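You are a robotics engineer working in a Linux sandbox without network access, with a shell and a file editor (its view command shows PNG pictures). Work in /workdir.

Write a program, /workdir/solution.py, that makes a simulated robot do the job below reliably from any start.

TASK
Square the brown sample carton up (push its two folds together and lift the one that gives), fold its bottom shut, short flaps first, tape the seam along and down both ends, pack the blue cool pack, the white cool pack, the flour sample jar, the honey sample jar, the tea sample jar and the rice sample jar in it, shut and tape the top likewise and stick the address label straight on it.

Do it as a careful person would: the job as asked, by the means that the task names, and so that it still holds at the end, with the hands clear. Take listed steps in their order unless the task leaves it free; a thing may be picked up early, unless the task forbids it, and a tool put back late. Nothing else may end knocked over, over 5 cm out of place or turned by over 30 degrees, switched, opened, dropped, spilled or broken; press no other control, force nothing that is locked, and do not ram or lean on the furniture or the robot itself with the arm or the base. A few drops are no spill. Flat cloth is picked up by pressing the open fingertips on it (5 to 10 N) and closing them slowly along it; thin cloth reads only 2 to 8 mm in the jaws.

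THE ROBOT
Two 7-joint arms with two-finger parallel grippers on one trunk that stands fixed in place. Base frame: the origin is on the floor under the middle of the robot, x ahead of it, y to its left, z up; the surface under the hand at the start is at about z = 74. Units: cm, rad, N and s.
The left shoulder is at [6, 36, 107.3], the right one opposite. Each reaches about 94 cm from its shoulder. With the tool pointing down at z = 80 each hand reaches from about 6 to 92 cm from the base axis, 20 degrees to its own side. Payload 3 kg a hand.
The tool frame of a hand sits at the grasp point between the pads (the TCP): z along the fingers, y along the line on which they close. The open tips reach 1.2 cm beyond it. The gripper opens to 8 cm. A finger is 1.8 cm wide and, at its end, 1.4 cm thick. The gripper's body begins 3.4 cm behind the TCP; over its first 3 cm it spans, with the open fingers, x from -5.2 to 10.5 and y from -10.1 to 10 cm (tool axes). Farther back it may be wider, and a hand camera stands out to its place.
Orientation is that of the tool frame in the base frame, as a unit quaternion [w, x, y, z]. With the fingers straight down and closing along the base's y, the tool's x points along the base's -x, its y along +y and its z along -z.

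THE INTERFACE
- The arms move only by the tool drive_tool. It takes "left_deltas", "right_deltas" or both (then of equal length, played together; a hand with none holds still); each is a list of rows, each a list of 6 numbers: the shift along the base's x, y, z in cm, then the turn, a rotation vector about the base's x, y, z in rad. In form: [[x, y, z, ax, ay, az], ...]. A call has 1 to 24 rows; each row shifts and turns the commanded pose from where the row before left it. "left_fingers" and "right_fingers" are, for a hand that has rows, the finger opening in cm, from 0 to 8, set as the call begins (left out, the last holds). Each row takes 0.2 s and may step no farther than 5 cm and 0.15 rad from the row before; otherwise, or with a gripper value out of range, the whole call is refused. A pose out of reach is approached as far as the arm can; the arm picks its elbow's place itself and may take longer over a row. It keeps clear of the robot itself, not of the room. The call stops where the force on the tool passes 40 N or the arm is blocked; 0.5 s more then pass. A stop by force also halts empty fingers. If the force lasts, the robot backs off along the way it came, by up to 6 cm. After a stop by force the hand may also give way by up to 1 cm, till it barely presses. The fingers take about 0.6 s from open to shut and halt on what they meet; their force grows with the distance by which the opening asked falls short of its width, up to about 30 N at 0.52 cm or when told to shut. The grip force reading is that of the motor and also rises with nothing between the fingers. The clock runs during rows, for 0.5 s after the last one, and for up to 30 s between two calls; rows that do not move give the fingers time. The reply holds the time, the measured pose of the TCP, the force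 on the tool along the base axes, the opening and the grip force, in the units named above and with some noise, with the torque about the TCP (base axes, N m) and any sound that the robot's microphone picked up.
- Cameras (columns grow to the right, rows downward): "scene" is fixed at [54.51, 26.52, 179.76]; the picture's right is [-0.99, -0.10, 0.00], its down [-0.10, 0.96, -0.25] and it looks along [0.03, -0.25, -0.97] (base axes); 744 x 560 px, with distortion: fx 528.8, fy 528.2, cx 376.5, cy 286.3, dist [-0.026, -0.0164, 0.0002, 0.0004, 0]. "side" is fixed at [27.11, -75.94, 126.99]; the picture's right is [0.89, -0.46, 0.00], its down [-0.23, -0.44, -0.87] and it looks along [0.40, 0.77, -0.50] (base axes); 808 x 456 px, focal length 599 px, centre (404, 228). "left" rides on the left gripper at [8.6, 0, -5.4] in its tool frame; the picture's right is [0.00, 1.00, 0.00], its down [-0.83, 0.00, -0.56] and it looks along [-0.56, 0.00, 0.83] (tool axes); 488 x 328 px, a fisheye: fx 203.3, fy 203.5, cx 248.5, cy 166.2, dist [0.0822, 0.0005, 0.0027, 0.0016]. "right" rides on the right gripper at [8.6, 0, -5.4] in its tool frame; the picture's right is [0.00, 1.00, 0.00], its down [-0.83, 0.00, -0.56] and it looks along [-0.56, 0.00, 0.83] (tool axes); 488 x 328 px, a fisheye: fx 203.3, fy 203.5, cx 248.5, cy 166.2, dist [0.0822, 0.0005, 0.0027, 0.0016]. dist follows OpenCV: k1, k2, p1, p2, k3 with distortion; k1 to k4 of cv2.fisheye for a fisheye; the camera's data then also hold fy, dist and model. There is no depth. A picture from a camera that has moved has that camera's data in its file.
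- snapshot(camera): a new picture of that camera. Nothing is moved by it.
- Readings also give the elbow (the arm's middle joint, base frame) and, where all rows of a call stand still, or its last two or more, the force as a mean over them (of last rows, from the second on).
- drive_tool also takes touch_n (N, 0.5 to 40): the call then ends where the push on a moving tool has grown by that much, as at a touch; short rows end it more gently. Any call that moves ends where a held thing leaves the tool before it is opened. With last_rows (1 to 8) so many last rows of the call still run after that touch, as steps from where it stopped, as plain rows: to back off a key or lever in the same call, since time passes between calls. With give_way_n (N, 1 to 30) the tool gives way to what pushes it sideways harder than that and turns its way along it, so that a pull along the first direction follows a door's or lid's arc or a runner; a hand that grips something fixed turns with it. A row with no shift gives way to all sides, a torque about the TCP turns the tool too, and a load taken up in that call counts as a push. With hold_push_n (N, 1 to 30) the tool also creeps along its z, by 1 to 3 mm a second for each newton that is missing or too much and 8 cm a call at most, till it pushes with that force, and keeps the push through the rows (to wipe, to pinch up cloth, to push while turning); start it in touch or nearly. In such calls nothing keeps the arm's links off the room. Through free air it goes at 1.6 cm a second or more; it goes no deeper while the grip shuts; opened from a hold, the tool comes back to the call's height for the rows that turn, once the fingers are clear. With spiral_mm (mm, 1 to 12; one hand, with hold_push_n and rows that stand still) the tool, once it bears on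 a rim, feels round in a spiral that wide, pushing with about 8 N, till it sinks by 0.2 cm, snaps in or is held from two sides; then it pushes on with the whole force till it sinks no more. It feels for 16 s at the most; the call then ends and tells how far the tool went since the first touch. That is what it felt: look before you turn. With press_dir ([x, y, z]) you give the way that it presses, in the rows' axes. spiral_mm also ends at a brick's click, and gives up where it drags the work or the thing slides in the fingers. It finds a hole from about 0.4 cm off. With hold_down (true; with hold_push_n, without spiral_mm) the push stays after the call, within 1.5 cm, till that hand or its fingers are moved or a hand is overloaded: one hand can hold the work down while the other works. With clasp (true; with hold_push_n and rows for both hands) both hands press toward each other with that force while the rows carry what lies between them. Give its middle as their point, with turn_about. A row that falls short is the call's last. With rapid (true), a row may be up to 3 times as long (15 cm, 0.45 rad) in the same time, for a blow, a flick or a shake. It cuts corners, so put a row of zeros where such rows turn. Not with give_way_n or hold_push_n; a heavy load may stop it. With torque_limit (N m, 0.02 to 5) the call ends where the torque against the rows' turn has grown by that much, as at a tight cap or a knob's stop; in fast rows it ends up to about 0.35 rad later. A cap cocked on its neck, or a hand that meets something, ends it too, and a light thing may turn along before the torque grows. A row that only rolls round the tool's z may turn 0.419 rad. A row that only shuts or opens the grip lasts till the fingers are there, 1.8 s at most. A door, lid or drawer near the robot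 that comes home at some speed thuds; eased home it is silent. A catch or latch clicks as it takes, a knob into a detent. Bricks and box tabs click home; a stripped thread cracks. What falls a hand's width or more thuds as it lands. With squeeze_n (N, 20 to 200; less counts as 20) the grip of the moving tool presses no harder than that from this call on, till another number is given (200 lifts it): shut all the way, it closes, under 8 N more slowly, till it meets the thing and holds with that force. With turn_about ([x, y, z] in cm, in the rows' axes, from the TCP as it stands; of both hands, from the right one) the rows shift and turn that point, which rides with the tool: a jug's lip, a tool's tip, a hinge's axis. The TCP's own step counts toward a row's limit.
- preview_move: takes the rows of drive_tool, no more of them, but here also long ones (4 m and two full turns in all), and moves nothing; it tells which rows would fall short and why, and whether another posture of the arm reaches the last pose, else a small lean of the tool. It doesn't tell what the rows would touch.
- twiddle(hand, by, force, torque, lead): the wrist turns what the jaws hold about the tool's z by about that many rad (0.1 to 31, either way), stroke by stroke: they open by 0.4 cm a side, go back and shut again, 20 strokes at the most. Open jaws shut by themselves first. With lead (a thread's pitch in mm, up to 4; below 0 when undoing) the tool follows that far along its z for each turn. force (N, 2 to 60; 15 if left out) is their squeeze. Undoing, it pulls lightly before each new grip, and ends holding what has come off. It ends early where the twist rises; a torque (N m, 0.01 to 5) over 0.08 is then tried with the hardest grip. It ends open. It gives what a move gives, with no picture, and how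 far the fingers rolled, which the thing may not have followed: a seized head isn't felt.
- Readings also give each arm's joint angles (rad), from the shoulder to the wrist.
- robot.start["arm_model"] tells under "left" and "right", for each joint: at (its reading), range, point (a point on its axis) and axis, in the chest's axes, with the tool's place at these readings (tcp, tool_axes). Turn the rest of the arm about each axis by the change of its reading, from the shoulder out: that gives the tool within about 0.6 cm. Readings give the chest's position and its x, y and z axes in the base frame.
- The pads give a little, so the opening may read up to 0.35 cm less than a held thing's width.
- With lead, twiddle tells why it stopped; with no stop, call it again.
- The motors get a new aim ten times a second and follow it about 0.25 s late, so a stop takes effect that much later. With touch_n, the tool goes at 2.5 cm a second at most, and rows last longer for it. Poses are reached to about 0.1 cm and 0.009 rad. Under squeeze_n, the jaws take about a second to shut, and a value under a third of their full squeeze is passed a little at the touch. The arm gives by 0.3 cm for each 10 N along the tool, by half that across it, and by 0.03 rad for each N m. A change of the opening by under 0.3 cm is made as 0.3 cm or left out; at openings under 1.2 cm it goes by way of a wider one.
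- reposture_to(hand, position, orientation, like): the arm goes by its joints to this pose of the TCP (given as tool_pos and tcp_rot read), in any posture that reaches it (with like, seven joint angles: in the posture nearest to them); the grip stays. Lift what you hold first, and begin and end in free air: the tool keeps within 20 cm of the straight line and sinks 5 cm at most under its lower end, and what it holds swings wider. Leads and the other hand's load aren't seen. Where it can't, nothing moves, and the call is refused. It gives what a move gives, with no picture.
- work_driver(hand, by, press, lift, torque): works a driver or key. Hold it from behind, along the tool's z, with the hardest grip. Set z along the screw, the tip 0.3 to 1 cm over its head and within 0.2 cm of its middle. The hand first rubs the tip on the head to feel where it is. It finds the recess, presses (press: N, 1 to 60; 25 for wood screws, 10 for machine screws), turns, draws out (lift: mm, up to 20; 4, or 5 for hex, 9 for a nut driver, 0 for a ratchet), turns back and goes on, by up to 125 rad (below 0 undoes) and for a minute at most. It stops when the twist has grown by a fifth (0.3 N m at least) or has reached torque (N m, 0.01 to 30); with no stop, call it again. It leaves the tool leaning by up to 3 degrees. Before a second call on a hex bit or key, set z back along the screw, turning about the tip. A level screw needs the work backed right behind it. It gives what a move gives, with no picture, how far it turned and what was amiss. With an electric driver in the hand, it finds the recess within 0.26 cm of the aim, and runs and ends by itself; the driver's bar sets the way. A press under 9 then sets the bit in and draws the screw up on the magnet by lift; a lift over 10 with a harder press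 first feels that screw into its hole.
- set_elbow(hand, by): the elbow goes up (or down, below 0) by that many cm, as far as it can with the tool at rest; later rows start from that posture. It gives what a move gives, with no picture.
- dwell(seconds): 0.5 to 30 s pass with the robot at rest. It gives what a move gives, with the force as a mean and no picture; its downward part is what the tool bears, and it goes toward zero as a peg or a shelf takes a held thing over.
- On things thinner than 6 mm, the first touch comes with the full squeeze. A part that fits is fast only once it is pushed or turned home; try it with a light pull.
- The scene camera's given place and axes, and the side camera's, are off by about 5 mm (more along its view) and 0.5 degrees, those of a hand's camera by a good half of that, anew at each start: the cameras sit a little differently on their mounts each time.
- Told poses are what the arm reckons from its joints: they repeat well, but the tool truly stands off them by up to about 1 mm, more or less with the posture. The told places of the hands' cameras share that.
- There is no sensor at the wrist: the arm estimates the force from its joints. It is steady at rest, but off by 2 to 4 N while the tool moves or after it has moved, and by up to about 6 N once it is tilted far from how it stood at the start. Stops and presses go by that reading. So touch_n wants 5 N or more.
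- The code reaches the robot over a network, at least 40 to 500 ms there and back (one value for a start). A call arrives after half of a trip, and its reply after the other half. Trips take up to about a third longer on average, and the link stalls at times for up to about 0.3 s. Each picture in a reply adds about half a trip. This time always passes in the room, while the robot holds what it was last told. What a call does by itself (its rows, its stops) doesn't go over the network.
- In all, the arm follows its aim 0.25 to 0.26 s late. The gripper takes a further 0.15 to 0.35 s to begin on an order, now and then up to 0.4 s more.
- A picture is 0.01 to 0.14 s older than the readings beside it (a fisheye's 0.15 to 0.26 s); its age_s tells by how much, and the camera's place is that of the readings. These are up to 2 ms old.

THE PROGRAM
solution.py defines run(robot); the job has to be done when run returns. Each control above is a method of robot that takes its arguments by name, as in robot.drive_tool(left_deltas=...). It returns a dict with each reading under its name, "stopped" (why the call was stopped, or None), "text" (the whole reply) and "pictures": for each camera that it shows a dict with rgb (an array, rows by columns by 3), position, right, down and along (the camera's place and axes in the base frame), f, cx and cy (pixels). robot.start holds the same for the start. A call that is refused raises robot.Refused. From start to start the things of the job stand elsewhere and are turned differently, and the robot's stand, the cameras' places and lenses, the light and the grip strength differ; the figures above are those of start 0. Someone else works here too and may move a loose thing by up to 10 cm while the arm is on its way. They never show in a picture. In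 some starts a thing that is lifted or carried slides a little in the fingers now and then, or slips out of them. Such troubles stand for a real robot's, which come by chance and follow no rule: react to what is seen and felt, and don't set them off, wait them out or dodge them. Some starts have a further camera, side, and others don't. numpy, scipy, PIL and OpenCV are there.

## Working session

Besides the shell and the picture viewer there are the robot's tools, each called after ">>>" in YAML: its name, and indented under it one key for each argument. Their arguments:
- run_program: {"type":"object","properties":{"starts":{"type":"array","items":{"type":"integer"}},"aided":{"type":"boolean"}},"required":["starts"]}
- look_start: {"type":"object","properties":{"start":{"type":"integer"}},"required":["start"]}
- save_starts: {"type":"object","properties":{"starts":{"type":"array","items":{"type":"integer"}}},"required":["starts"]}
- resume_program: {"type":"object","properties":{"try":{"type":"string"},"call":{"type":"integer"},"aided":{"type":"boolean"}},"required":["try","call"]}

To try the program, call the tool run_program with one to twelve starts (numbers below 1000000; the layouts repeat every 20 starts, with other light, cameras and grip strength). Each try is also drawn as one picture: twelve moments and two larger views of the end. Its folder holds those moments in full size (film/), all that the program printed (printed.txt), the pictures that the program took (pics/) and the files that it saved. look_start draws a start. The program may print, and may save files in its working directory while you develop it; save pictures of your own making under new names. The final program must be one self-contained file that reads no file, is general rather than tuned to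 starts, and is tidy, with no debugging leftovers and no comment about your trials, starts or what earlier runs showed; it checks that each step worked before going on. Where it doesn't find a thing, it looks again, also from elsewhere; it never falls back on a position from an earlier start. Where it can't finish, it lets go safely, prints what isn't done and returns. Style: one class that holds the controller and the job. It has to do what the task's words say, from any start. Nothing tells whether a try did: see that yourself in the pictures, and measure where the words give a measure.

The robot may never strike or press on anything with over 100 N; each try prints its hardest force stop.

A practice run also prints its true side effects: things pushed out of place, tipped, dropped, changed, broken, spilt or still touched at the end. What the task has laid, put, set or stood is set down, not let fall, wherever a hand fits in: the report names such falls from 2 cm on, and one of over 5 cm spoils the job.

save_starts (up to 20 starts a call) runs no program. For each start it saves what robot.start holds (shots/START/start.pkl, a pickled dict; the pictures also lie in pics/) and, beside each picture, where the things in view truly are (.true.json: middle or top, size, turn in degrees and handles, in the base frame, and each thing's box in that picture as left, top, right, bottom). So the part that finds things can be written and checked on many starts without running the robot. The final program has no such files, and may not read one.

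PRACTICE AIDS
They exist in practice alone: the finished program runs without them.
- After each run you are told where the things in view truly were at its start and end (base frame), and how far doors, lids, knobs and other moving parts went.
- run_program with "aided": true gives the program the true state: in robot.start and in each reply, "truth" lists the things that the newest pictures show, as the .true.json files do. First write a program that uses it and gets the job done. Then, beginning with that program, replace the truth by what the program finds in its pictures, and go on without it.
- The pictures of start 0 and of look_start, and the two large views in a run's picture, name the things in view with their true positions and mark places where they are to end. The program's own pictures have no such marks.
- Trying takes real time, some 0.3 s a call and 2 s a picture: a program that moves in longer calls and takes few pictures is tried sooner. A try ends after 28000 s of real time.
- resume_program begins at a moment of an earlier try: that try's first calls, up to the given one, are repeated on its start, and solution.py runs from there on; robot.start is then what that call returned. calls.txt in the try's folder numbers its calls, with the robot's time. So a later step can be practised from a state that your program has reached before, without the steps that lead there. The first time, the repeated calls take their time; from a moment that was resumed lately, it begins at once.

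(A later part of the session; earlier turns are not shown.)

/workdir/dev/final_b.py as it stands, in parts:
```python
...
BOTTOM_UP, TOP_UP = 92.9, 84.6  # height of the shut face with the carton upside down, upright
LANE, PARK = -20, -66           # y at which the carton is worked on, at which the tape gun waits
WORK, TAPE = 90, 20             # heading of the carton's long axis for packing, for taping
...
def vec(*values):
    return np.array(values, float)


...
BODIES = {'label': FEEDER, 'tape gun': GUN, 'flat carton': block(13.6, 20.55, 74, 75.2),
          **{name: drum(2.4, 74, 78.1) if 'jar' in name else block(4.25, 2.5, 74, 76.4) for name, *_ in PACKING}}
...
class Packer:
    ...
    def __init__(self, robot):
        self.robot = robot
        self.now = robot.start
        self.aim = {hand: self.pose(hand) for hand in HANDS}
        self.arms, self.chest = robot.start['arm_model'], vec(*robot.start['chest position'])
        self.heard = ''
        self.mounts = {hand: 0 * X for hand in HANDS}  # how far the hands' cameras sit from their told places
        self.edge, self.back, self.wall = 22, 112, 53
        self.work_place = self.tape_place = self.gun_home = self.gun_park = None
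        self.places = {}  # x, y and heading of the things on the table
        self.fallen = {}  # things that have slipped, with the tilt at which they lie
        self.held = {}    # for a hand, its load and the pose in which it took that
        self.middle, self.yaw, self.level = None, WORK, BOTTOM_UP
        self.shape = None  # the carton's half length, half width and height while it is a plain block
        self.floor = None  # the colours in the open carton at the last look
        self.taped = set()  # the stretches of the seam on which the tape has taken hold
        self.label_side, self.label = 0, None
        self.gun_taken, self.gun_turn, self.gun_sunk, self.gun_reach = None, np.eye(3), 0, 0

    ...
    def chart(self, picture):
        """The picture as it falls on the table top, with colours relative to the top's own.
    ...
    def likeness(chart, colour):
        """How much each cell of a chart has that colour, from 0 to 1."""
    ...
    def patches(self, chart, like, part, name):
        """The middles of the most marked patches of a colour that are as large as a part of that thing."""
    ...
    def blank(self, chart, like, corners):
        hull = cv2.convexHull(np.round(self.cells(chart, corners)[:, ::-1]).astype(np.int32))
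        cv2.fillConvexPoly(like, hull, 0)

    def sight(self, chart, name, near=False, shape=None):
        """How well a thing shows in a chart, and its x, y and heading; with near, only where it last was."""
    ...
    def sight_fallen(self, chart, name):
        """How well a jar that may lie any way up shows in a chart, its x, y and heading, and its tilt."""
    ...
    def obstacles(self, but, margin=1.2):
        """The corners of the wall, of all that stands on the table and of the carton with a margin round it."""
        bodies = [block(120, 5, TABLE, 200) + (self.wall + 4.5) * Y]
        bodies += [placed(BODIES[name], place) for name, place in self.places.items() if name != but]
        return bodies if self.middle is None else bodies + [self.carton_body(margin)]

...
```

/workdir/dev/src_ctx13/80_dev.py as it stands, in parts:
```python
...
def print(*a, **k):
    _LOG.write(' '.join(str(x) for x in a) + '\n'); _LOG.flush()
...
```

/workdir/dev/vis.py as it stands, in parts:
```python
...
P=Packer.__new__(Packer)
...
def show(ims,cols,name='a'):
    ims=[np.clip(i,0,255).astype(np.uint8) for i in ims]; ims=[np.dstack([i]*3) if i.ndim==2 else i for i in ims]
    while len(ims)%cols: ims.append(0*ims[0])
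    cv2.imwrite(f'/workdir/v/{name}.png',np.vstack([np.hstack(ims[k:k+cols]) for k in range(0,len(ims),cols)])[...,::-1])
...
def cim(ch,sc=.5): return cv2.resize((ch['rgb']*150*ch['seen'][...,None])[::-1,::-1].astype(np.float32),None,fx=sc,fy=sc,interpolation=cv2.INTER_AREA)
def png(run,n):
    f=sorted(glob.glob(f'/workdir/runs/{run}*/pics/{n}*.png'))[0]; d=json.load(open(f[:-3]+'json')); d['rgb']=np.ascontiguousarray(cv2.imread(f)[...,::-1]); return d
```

```bash
cd /workdir/dev; cat src/40_pack.py
```

```text
    # ------------------------------------------------------------------ packing

    def carton_body(self, margin):
        return placed(block(LONG + margin, SHORT + margin, TABLE, 93), vec(*self.middle[:2], self.yaw))

    def obstacles(self, but, margin=1.2):
        """The corners of the wall, of all that stands on the table and of the carton with a margin round it."""
        bodies = [block(120, 5, TABLE, 200) + (self.wall + 4.5) * Y]
        bodies += [placed(BODIES[name], place) for name, place in self.places.items() if name != but]
        return bodies if self.middle is None else bodies + [self.carton_body(margin)]

    @staticmethod
    def room(points, bodies):
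        """How far points stay, sideways, from the bodies that reach up to them."""
        least = 20.
        for body in bodies:
            outline = cv2.convexHull(body[:, :2].astype(np.float32))
            for x, y, _ in points[points[:, 2] < body[:, 2].max() + .5]:
                least = min(least, -cv2.pointPolygonTest(outline, (x, y), True))
        return least

    @staticmethod
    def underside(p, axes, width):
        """Points on the fingers, on the underside of the hand and round the wrist."""
        fingers = [(x, side * (width / 2 + out), z) for x in (-1, 1) for side in (-1, 1)
                   for out, z in ((0, 1.2), (1.4, 1.2), (1.9, -1), (2.6, -2.5))]
        return np.vstack([fingers, PALM, WRIST]) @ axes.T + p

    @staticmethod
    def spins(x, y):
        """The headings of the camera that the left wrist allows over a place."""
        return bearing(vec(x - 6, y - 36)) + np.arange(-10, 286, 5.)

    def best_grasp(self, name, place, spin, pitch):
        """The grasp with the most room round the hand: its merit, its place, the camera's heading and the opening."""
        x, y, long_way = place
        ways, bodies, tilt, options = self.spins(x, y), self.obstacles(but=name), self.fallen.get(name), []
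        if 'pack' in name or tilt == 90:
            ways = [way for way in long_way + np.arange(-720, 721, 180) if ways[0] <= way <= ways[-1]]
        for way in ways:
            if 'jar' in name:
                p = vec(x, y, 76.4 if tilt else 77.8)
            else:
                p = vec(x, y, 77.8 if tilt else 76.1) + .9 * heading(way)
            awkward = .3 * (1 - cos(way - long_way)) if tilt == 90 and 'jar' in name else abs(way - spin) / 900
            for width in (7.4, 6.4):
                room = self.room(self.underside(p, leaning(heading(way), pitch, heading(way)), width), bodies)
                options.append((min(room, 1.6) + .3 * (width - 7.4) - awkward, p, way, width))
        return max(options, key=lambda option: option[0])

    def best_drag(self, name, spin, pitch):
        """The shift of a pack, and the camera's heading for it, that makes the most room for a grasp."""
        place, bodies, options = self.places[name], self.obstacles(but=name), []
        outline = placed(vec(*[(x, y, TABLE) for x in np.linspace(-4.25, 4.25, 5) for y in (-2.5, 0, 2.5)]), place)
        hands = {way: self.underside(vec(*place[:2], 77.6), frame(-Z, heading(way)), 1.5)
                 for way in self.spins(*place[:2])[::3]}
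        for shift in (length * heading(angle) for length in (2, 4, 6, 8) for angle in range(0, 360, 20)):
            x, y, _ = place + shift
            if self.edge + 4 < x < 80:
                free = {way: min(self.room(hand + part * shift, bodies) for part in (0, .5, 1))
                        for way, hand in hands.items()}
                way = max(free, key=free.get)
                room = min(free[way], *(self.room(outline + part * shift, bodies) + 1 for part in (.5, 1)),
                           self.best_grasp(name, place + shift, spin, pitch)[0])
                options.append((room - np.linalg.norm(shift) / 40, shift, way))
        return max(options, key=lambda option: option[0])

    def drag(self, hand, top, shift, width):
        """Slides a flat thing along the table under the fingertips."""
        self.go(hand, (top + 8 * Z, None), (top + 2 * Z, None), (None, None), width=width)
        rest = self.force(hand)
        self.go(hand, (top + 1.4 * Z, None), (None, None), step=.5)
        if not self.press(hand, -Z, 10, 1, stiffness=130, rest=rest):
            raise Trouble('there is nothing to slide under the fingers')
        self.shift(hand, shift, step=.8)
        self.shift(hand, 8 * Z, step=2)

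    def pick(self, name, spin, pitch):
        """Takes a jar or a pack with the left hand."""
        drags, missed = 0, False
        for _ in range(8):
            _, planned, first, width = self.best_grasp(name, self.places[name], spin, pitch)
            self.carry('left', planned, first, pitch)
            self.go('left', (vec(*planned[:2], 95), None), (None, None), (None, None), width=8)
            chart = self.look('left')
            for other, *_ in PACKING:
                if other != name and other in self.places:
                    self.spot(other, chart, near=not missed)
            if not self.spot(name, chart):
                self.fallen.setdefault(name, 0)
                self.find(name, 'left', 108)
                continue
            room, p, way, width = self.best_grasp(name, self.places[name], spin, pitch)
            self.note('grasp', room, p, way, width)
            if np.linalg.norm(p - planned) > 4 or room < .7 and self.make_way(name):
                continue
            if room < .7 and 'pack' in name and drags < 2 and not self.fallen.get(name):
                drags += 1
                _, shift, way = self.best_drag(name, spin, pitch)
                self.carry('left', self.places[name] * (1, 1, 0), way)
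                self.drag('left', vec(*self.places[name][:2], 76.4), shift, 1.5)
                self.places[name] = self.places[name] + shift
            else:
                if abs(way - first) > 20:
                    self.carry('left', p, way, pitch)
                axes = leaning(heading(way), pitch, heading(way))
                self.go('left', (vec(*p[:2], 95), axes), (p + 5.5 * Z, None), width=width)
                landed = self.go('left', (p, None), step=.5, touch_n=10)
                thickness = 4.4 if 'jar' in name else 2.35 if self.fallen.get(name) else 4.95
                if not landed and abs(self.grip('left', 0) - thickness) < .35:
                    self.held['left'] = name, p, axes
                    self.shift('left', 3 * Z, step=1.5)
                    return
                self.grip('left', width)
                self.fallen.setdefault(name, 0)
                missed = True
        raise Trouble(f'the {name} was not grasped')

    def tip(self, name):
        """Sets the held jar on its rim where there is room, so that it tips on by a right angle as it is let go."""
        def pose(x, y, way):
            return vec(x, y, 77.1), leaning(-heading(way), 58, heading(way))

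        def merit(place):
            p, axes = pose(*place)
            points = np.vstack([self.underside(p, axes, 7.4), placed(drum(4, TABLE, TABLE)[::6], place)])
            return min(self.room(points, bodies), 3) - np.linalg.norm(p - self.aim['left'][0]) / 40

        bodies = self.obstacles(but=name)
        place = max((vec(6, 36, way + turn) + reach * heading(way) for reach in range(42, 57, 2)
                     for way in range(-48, 1, 4) for turn in (90, 120, 150, 180)
                     if 6 + reach * cos(way) > self.edge + 7), key=merit)
        p, axes = pose(*place)
        self.carry('left', p * (1, 1, 0), place[2])
        self.go('left', (p + 18 * Z, axes), (p + 2.5 * Z, axes), step=3)
        self.go('left', (p - .6 * Z, axes), step=.3, touch_n=8)
        self.grip('left', 7.4)
        del self.held['left']
        self.places[name] = place
        self.go('left', (p - 3 * axes[:, 2] + 2 * Z, None), (p + 18 * Z, None),
                (p + 29 * Z, frame(-Z, heading(place[2]))))
        self.find(name, 'left', 104)

    def look_inside(self):
        """Looks into the open carton. Tells whether a thing lies in it that did not at the last such find."""
        picture = self.view('left', *self.at(0, 4.6, 108), spin=0)
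        along, across = (grid[..., None] for grid in np.meshgrid(np.arange(-12, 12.1, .25), np.arange(-8.5, 8.6, .25)))
        points = self.at(0, 0, 77.5) + along * self.along + across * self.across
        rgb = cv2.GaussianBlur(self.colours(picture, points), (0, 0), 1)
        floor = np.log(rgb / np.median(rgb, axis=(0, 1)))
        area = np.inf
        if self.floor is not None:
            change = floor - self.floor
            change = np.linalg.norm(change - .6 * change.mean(axis=2, keepdims=True), axis=2)
            area = ndimage.binary_opening(change > .22, np.ones((6, 6))).sum() / 16
        self.note('inside', round(area, 1))
        if area > 11:
            self.floor = floor
        return area > 11

    def make_way(self, name):
        """Slides the carton to the right if a thing lies close to its left. Tells whether it did."""
        x, y, _ = self.places[name]
        if self.room(vec((x, y, TABLE)), [self.carton_body(0)]) > 12 or not y > self.middle[1] > LANE - 8:
            return False
        self.swivel(self.work_place - 16 * Y, WORK)
        self.retire('right')
        return True

    def retrieve(self, name):
        """Finds a thing that has slipped. Tells whether it lies outside the carton."""
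        if self.room(vec((*self.places[name][:2], TABLE)), [self.carton_body(0)]) < 8 and self.look_inside():
            return False
        self.make_way(name)
        self.find(name, 'left', 108)
        self.make_way(name)
        return True

    def inside(self, lane, along, z, entering=False):
        """The pose of the left hand in a lane of the carton.

        The hand only just fits in. It leans away from the robot, which keeps the wrist off the flaps.
        """
        camera, lateral = heading(self.yaw - 90 * lane), (3.7 if lane > 0 else -2.4) - .7 * lane * entering
        lean = rot(self.across, np.interp(along, [1.8, 2.5], [0, -10]))
        return self.at(along, lateral, z), lean @ leaning(camera, 6 * lane, camera)

    def stow(self, name, lane, spot, rim):
        """Sets a thing down at a spot in a lane of the carton, and shoves it on till its rim stands as given."""
        spin, pitch = WORK - 90 * lane, 6 * lane
        if name in self.fallen and not self.retrieve(name):
            del self.places[name]
            self.swivel(self.work_place, WORK)
            self.retire('right')
            return
        self.pick(name, spin, min(pitch, 0))
        for _ in range(4):
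            if 'jar' in name and self.fallen.get(name):
                self.tip(name)
                self.pick(name, spin, min(pitch, 0))
        width, beside = self.width('left'), vec(self.work_place[0], LANE + LONG + 14, LOW)
        low = 78.75 if 'jar' in name or self.fallen.get(name) else 77.3
        p, axes = self.rise('left', LOW)
        corner = vec(p[0], max(p[1], beside[1]), LOW)
        if min(self.room(self.underside(q, axes, 5), [self.carton_body(0)]) for q in np.linspace(p, corner, 12)) > 0:
            self.go('left', (p, None), (corner, None), (beside, None))
        self.carry('left', beside, spin, pitch, LOW if np.linalg.norm(self.aim['left'][0] - beside) < 1 else HIGH)
        self.swivel(self.work_place, WORK)
        self.retire('right')
        self.go('left', self.rise('left', 100), self.inside(lane, 0, 100, True))
        self.go('left', (None, None), (None, None))
        if self.go('left', self.inside(lane, 0, 86, True), self.inside(lane, 0, 84), (None, None), step=1, touch_n=14):
            raise Trouble('the hand does not fit into the carton')
        stacked = self.go('left', *[self.inside(lane, spot, low + up) for up in (2, .5)], step=.5, touch_n=10)
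        if not stacked:
            self.go('left', self.inside(lane, spot, low), step=.5)
        self.grip('left', width + 1.1)
        del self.held['left']
        self.places[name], self.fallen[name] = vec(*self.middle[:2], 0), 0
        self.go('left', self.inside(lane, spot, 84 if stacked else 81.5), step=2)
        if rim and not stacked:
            self.shove(lane, rim, min(low, 78.1))
        self.go('left', self.inside(lane, 0, 84), *[self.inside(lane, 0, z, True) for z in (86, 100)], step=3)
        if not self.look_inside():
            raise Trouble(f'the {name} is not seen in the carton')
        del self.places[name]

    def shove(self, lane, rim, z):
        """Pushes a thing toward an end of the carton: with the shut fingers, then by opening them."""
        behind, opening = -1.75 if rim > 0 else 2.5, float(np.clip(2 * (abs(rim) - 2.6), 0, 8))
        self.go('left', self.inside(lane, 0, 81.5), self.inside(lane, behind, 81.5), (None, None), width=0, step=1)
        ahead = rim - np.sign(rim) * (opening / 2 + 1.4)
        blocked = self.go('left', self.inside(lane, behind, z), self.inside(lane, ahead, z), step=.5, touch_n=12)
        self.note('shove', blocked)
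        if opening and not blocked:
            self.grip('left', opening)
            self.go('left', self.inside(lane, 0, z), (None, None), width=opening - 1.5)
        self.go('left', (self.aim['left'][0] + 3 * Z, None), self.inside(lane, 0, 82), step=2)

    def ready_to_pack(self):
        self.swivel(self.work_place, WORK)
        self.check_carton()
        self.look_inside()
```

```bash
cd /workdir/runs; ls 076_start176 076_start176/film; ls 076_start176/pics | grep png | tail -50 | tr '\n' ' '; grep -n . 076_start176/calls.txt | sed -n '485,530p' | cut -c1-200
```

```text
076_start176:
calls.txt
film
film.png
pics
printed.txt
solution.py

076_start176/film:
00_0s.png
01_43s.png
02_93s.png
03_138s.png
04_218s.png
05_351s.png
06_487s.png
07_749s.png
08_875s.png
09_1027s.png
10_1266s.png
11_1413s.png
522_right.png 534_right.png 537_right.png 541_left.png 544_left.png 547_left.png 550_left.png 555_right.png 558_right.png 561_right.png 564_right.png 576_right.png 579_right.png 584_left.png 587_left.png 590_left.png 593_left.png 597_right.png 600_right.png 603_left.png 607_left.png 610_left.png 613_left.png 617_right.png 621_right.png 624_right.png 627_right.png 639_right.png 642_right.png 646_left.png 649_left.png 652_left.png 656_left.png 660_right.png 663_right.png 666_right.png 669_right.png 681_right.png 684_right.png 688_left.png 691_left.png 695_left.png 698_left.png 702_right.png 705_right.png 708_right.png 711_right.png 723_right.png 727_right.png 737_right.png 485:485 1063.1 s reposture_to
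486:486 1065.3 s drive_tool
487:487 1065.7 s snapshot
488:488 1068.6 s reposture_to
489:489 1070.1 s drive_tool
490:490 1070.5 s snapshot
491:491 1073.8 s reposture_to
492:492 1075.3 s drive_tool
493:493 1075.7 s snapshot
494:494 1078.8 s reposture_to
495:495 1080.3 s drive_tool
496:496 1080.7 s snapshot
497:497 1083.4 s reposture_to
498:498 1085.9 s reposture_to
499:499 1087.4 s drive_tool
500:500 1087.8 s snapshot
501:501 1091.0 s reposture_to
502:502 1092.6 s drive_tool
503:503 1093.0 s snapshot
504:504 1096.4 s reposture_to
505:505 1097.9 s drive_tool
506:506 1098.3 s snapshot
507:507 1102.1 s reposture_to
508:508 1104.3 s drive_tool
509:509 1104.7 s snapshot
510:510 1108.5 s dwell
511:511 1110.2 s drive_tool
512:512 1111.5 s drive_tool
513:513 1113.2 s drive_tool
514:514 1114.5 s drive_tool
515:515 1115.6 s drive_tool
516:516 1116.7 s drive_tool
517:517 1118.8 s reposture_to
518:518 1120.0 s reposture_to
519:519 1122.1 s reposture_to
520:520 1123.6 s drive_tool
521:521 1124.0 s snapshot
522:522 1129.5 s reposture_to
523:523 1131.0 s drive_tool
524:524 1131.5 s snapshot
525:525 1137.2 s reposture_to
526:526 1138.9 s reposture_to
527:527 1140.4 s drive_tool
528:528 1140.8 s snapshot
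529:529 1143.5 s reposture_to
530:530 1145.0 s drive_tool
```

View /workdir/runs/076_start176/film.png

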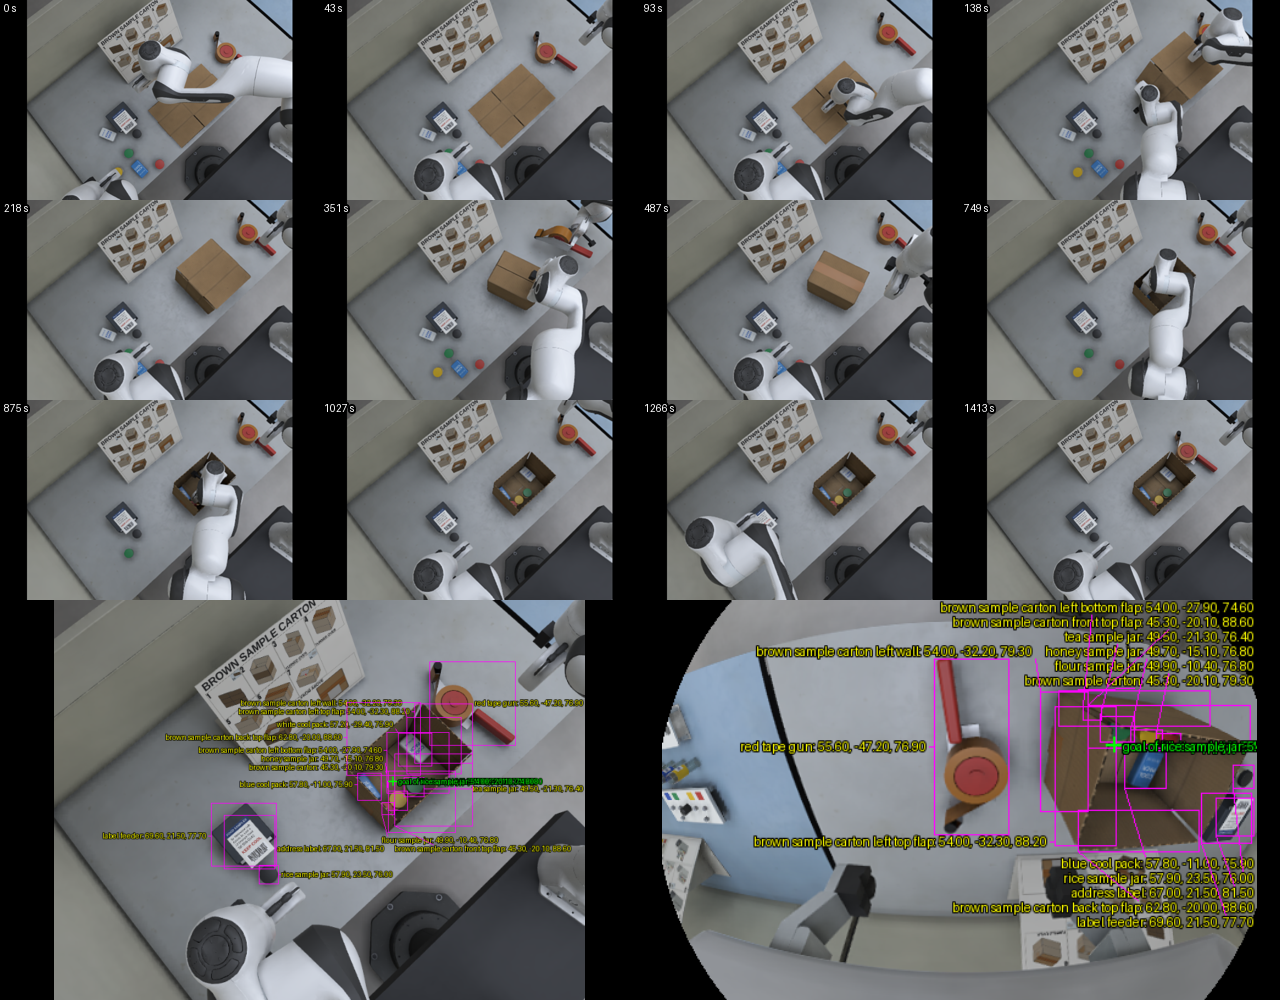

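```bash
cd /workdir/runs; sed -n '425,486p' 076_start176/calls.txt | tr '\n' ';' | sed 's/ s / /g; s/drive_tool/d/g; s/reposture_to/r/g; s/snapshot/SNAP/g'; echo; ls 076_start176/pics | grep png | tr '\n' ' '; cat 076_start176/printed.txt | head -20; cat /workdir/dev/mp.py /workdir/dev/vis.py; ls 076_start176/pics | head -5
```

```text
425 943.4 d;426 945.2 d;427 948.1 dwell;428 949.8 d;429 951.1 d;430 953.2 d;431 954.5 d;432 955.6 d;433 957.6 d;434 958.7 d;435 959.9 r;436 965.0 r;437 967.1 r;438 968.6 d;439 969.0 SNAP;440 974.6 r;441 976.1 d;442 976.5 SNAP;443 982.2 r;444 984.5 r;445 987.3 d;446 987.7 SNAP;447 991.1 r;448 993.4 d;449 993.8 SNAP;450 997.0 r;451 998.5 d;452 999.0 SNAP;453 1002.1 r;454 1003.6 d;455 1004.0 SNAP;456 1006.7 r;457 1009.2 r;458 1010.7 d;459 1011.1 SNAP;460 1014.4 r;461 1015.9 d;462 1016.4 SNAP;463 1019.8 r;464 1021.3 d;465 1021.7 SNAP;466 1025.5 r;467 1027.0 d;468 1027.5 SNAP;469 1031.2 dwell;470 1033.0 d;471 1034.3 d;472 1036.0 d;473 1037.3 d;474 1039.2 d;475 1040.3 d;476 1042.3 r;477 1043.6 r;478 1045.6 r;479 1047.2 d;480 1047.6 SNAP;481 1053.1 r;482 1054.6 d;483 1055.0 SNAP;484 1060.8 r;485 1063.1 r;486 1065.3 d;
000_left.png 000_right.png 000_scene.png 000_side.png 006_left.png 007_right.png 010_left.png 011_right.png 017_left.png 022_left.png 028_right.png 034_right.png 045_right.png 050_right.png 067_right.png 130_right.png 133_right.png 151_right.png 154_right.png 180_right.png 185_right.png 200_right.png 213_right.png 233_right.png 261_right.png 268_right.png 271_right.png 303_right.png 307_right.png 311_left.png 314_left.png 322_left.png 326_left.png 351_left.png 354_left.png 371_left.png 395_left.png 398_left.png 422_left.png 426_left.png 448_left.png 451_left.png 470_left.png 473_left.png 491_right.png 495_right.png 499_left.png 502_left.png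 505_left.png 508_left.png 512_right.png 515_right.png 518_right.png 522_right.png 534_right.png 537_right.png 541_left.png 544_left.png 547_left.png 550_left.png 555_right.png 558_right.png 561_right.png 564_right.png 576_right.png 579_right.png 584_left.png 587_left.png 590_left.png 593_left.png 597_right.png 600_right.png 603_left.png 607_left.png 610_left.png 613_left.png 617_right.png 621_right.png 624_right.png 627_right.png 639_right.png 642_right.png 646_left.png 649_left.png 652_left.png 656_left.png 660_right.png 663_right.png 666_right.png 669_right.png 681_right.png 684_right.png 688_left.png 691_left.png 695_left.png 698_left.png 702_right.png 705_right.png 708_right.png 711_right.png 723_right.png 727_right.png 737_right.png Mishap: the rice sample jar has slipped
Mishap: the rice sample jar was not found
Mishap: the rice sample jar was not found
Mishap: the rice sample jar was not found
Mishap: the rice sample jar was not found
Mishap: the rice sample jar was not found
Given up, since the rice sample jar was not found. Not done: pack the rice sample jar; fold the top shut; tape the top; lay the label on; press the label on straight
import sys,cv2,glob,numpy as np
# mp.py RUN scale cols files...  (relative to the run folder)
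d=sorted(glob.glob('/workdir/runs/'+sys.argv[1]+'*'))[-1]; sc=float(sys.argv[2]); cols=int(sys.argv[3]); ims=[]
for n in sys.argv[4:]:
    f=sorted(glob.glob(f'{d}/pics/{n}*.png') or glob.glob(f'{d}/film/{n}*.png'))[0]
    im=cv2.resize(cv2.imread(f),None,fx=sc,fy=sc,interpolation=cv2.INTER_AREA if sc<1 else cv2.INTER_CUBIC)
    cv2.putText(im,f.split('/')[-1][:-4],(3,14),0,.5,(0,255,255),1); ims.append(im)
h=max(i.shape[0] for i in ims); w=max(i.shape[1] for i in ims)
W=np.zeros((h*((len(ims)+cols-1)//cols),w*cols,3),np.uint8)
for k,i in enumerate(ims): W[k//cols*h:k//cols*h+i.shape[0],k%cols*w:k%cols*w+i.shape[1]]=i
cv2.imwrite('/workdir/v/a.png',W)
import glob,pickle,json,numpy as np,cv2,time
exec(''.join(open(f).read() for f in sorted(glob.glob('/workdir/dev/src/*.py')) if int(f.split('/')[-1][:2])<80))
np.set_printoptions(precision=2,suppress=True,linewidth=200)
P=Packer.__new__(Packer)
def shot(i):
    st=pickle.load(open(f'/workdir/shots/{i}/start.pkl','rb')); T={}
    for f in glob.glob(f'/workdir/shots/{i}/pics/*.true.json'):
        for t in json.load(open(f))['things']: T[t['name']]=t
    return st['pictures'],T
def show(ims,cols,name='a'):
    ims=[np.clip(i,0,255).astype(np.uint8) for i in ims]; ims=[np.dstack([i]*3) if i.ndim==2 else i for i in ims]
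    while len(ims)%cols: ims.append(0*ims[0])
    cv2.imwrite(f'/workdir/v/{name}.png',np.vstack([np.hstack(ims[k:k+cols]) for k in range(0,len(ims),cols)])[...,::-1])
def pk(run):
    out=[pickle.load(open(f,'rb')) for f in sorted(glob.glob(f'/workdir/runs/{run}/[0-9]*.pkl'))]; T={}
    for d in out:
        for t in d['truth'] or []: T[t['name']]=t
    return out,T
def cim(ch,sc=.5): return cv2.resize((ch['rgb']*150*ch['seen'][...,None])[::-1,::-1].astype(np.float32),None,fx=sc,fy=sc,interpolation=cv2.INTER_AREA)
def png(run,n):
    f=sorted(glob.glob(f'/workdir/runs/{run}*/pics/{n}*.png'))[0]; d=json.load(open(f[:-3]+'json')); d['rgb']=np.ascontiguousarray(cv2.imread(f)[...,::-1]); return d
000_left.json
000_left.png
000_right.json
000_right.png
000_scene.json
```

```bash
cd /workdir/dev; python3 mp.py 076_start176 1 3 448_left 451_left 470_left 473_left 499_left 505_left
```

```text
(no output)
```

View /workdir/v/a.png

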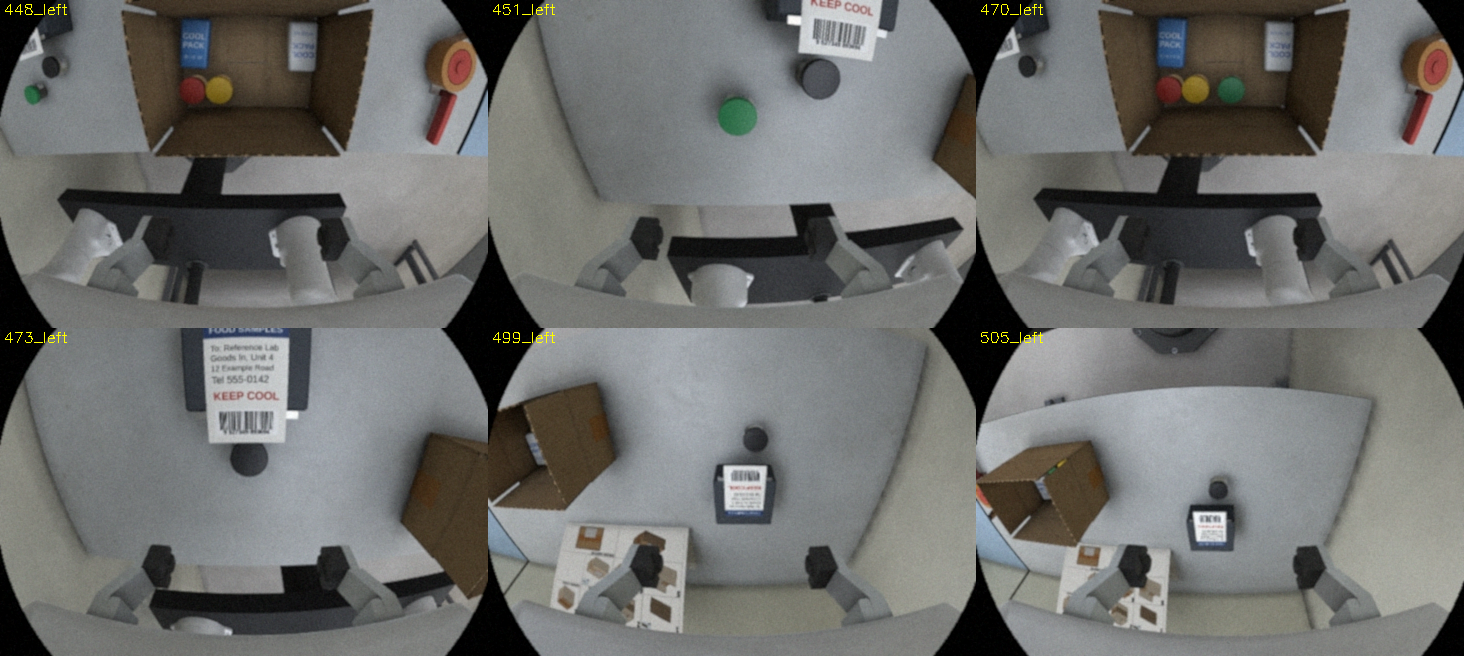

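```bash
cd /workdir/dev; cat > t176.py <<'E'
from vis import *
P.edge,P.back,P.wall=40,112,53
P.middle,P.yaw,P.level=vec(54,-20,74),90,84.6
P.places={'label':vec(66.25,21.5,0),'tape gun':vec(55,-63,0),'rice sample jar':vec(58,23,0)}
P.fallen={'rice sample jar':0}
P.note=lambda *a:None
ims=[]
for n in '491_right 495_right 499_left 502_left 505_left 508_left'.split():
    pic=png('076_start176',n)
    try: ch=P.chart(pic)
    except Trouble as e: print(n,e); continue
    print(n,np.round(pic['position'],1),P.sight_fallen(ch,'rice sample jar'),P.sight(ch,'rice sample jar'))
    lid, whole = (P.likeness(ch, c) for c in ('black', 'any'))
    whole = ndimage.grey_closing(np.maximum(whole, np.minimum(1.5*lid,1)), 7)
    for body in P.obstacles('rice sample jar', margin=.5)[1:]: P.blank(ch,whole,body)
    print('   ',np.round(P.patches(ch,whole,BODIES['rice sample jar'],'rice sample jar'),1).tolist())
    if 'left' in n: ims+=[cim(ch,.6),cv2.resize(whole[::-1,::-1]*255,None,fx=.6,fy=.6)]
show(ims,2)
E
python3 t176.py
```

```text
491_right [ 29.9 -28.7 122.4] (0.1443825364112854, array([ 59.49, -58.67,  60.  ]), 90) (np.float64(0.6446467808314732), array([57.85, 22.21, 44.07]))
    [[83.6, -28.0, 76.0], [45.7, -81.7, 76.0], [59.1, 24.8, 76.0], [71.8, -72.1, 76.0], [59.9, -57.5, 76.0], [49.5, -81.7, 76.0]]
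495_right [ 78.1 -11.2 122.4] (0.3366122841835022, array([58.08, 23.47,  0.  ]), 0) (np.float64(0.6189826965332031), array([58.14, 23.55,  6.72]))
    [[56.9, 25.2, 76.0], [68.4, -71.3, 76.0], [89.9, -80.9, 76.0], [63.1, -57.2, 76.0], [69.2, -65.6, 76.0], [86.0, -27.7, 76.0]]
499_left [ 45.4  20.  113.4] (0.2765278220176697, array([84.27,  6.73, 96.  ]), 90) (np.float64(0.5210217185642408), array([57.52, 23.24, 30.08]))
    [[94.9, -78.6, 76.0], [85.8, 7.9, 76.0], [57.3, 23.4, 76.0], [86.5, -8.1, 76.0], [86.2, -2.4, 76.0], [60.0, 23.8, 76.0]]
502_left [ 49.5   5.1 117.3] (0.32307201623916626, array([ 92.47,   9.77, 252.  ]), 90) (np.float64(0.6199472078713038), array([57.67, 23.15, 25.7 ]))
    [[93.4, 9.0, 76.0], [75.9, -79.8, 76.0], [57.6, 23.9, 76.0], [59.9, 23.9, 76.0], [67.9, -64.5, 76.0], [70.2, -73.3, 76.0]]
505_left [ 31.6  25.  117.4] (0.22265422344207764, array([ 78.48, -80.76, 288.  ]), 90) (np.float64(0.4951851056969684), array([57.84, 23.27, 20.48]))
    [[86.1, -78.9, 76.0], [56.4, 23.7, 76.0], [78.5, -78.9, 76.0], [59.4, 22.9, 76.0], [56.8, -4.9, 76.0], [66.7, 29.0, 76.0]]
508_left [ 53.5  30.  117.4] (0.04568839073181152, array([ 72.27,  30.19, 264.  ]), 90) (np.float64(0.5730444795341902), array([57.61, 23.54,  6.41]))
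    [[57.4, 23.5, 76.0], [58.2, -4.3, 76.0], [59.7, 24.3, 76.0], [84.1, -21.1, 76.0], [70.7, 29.2, 76.0], [88.7, -10.0, 76.0]]
```

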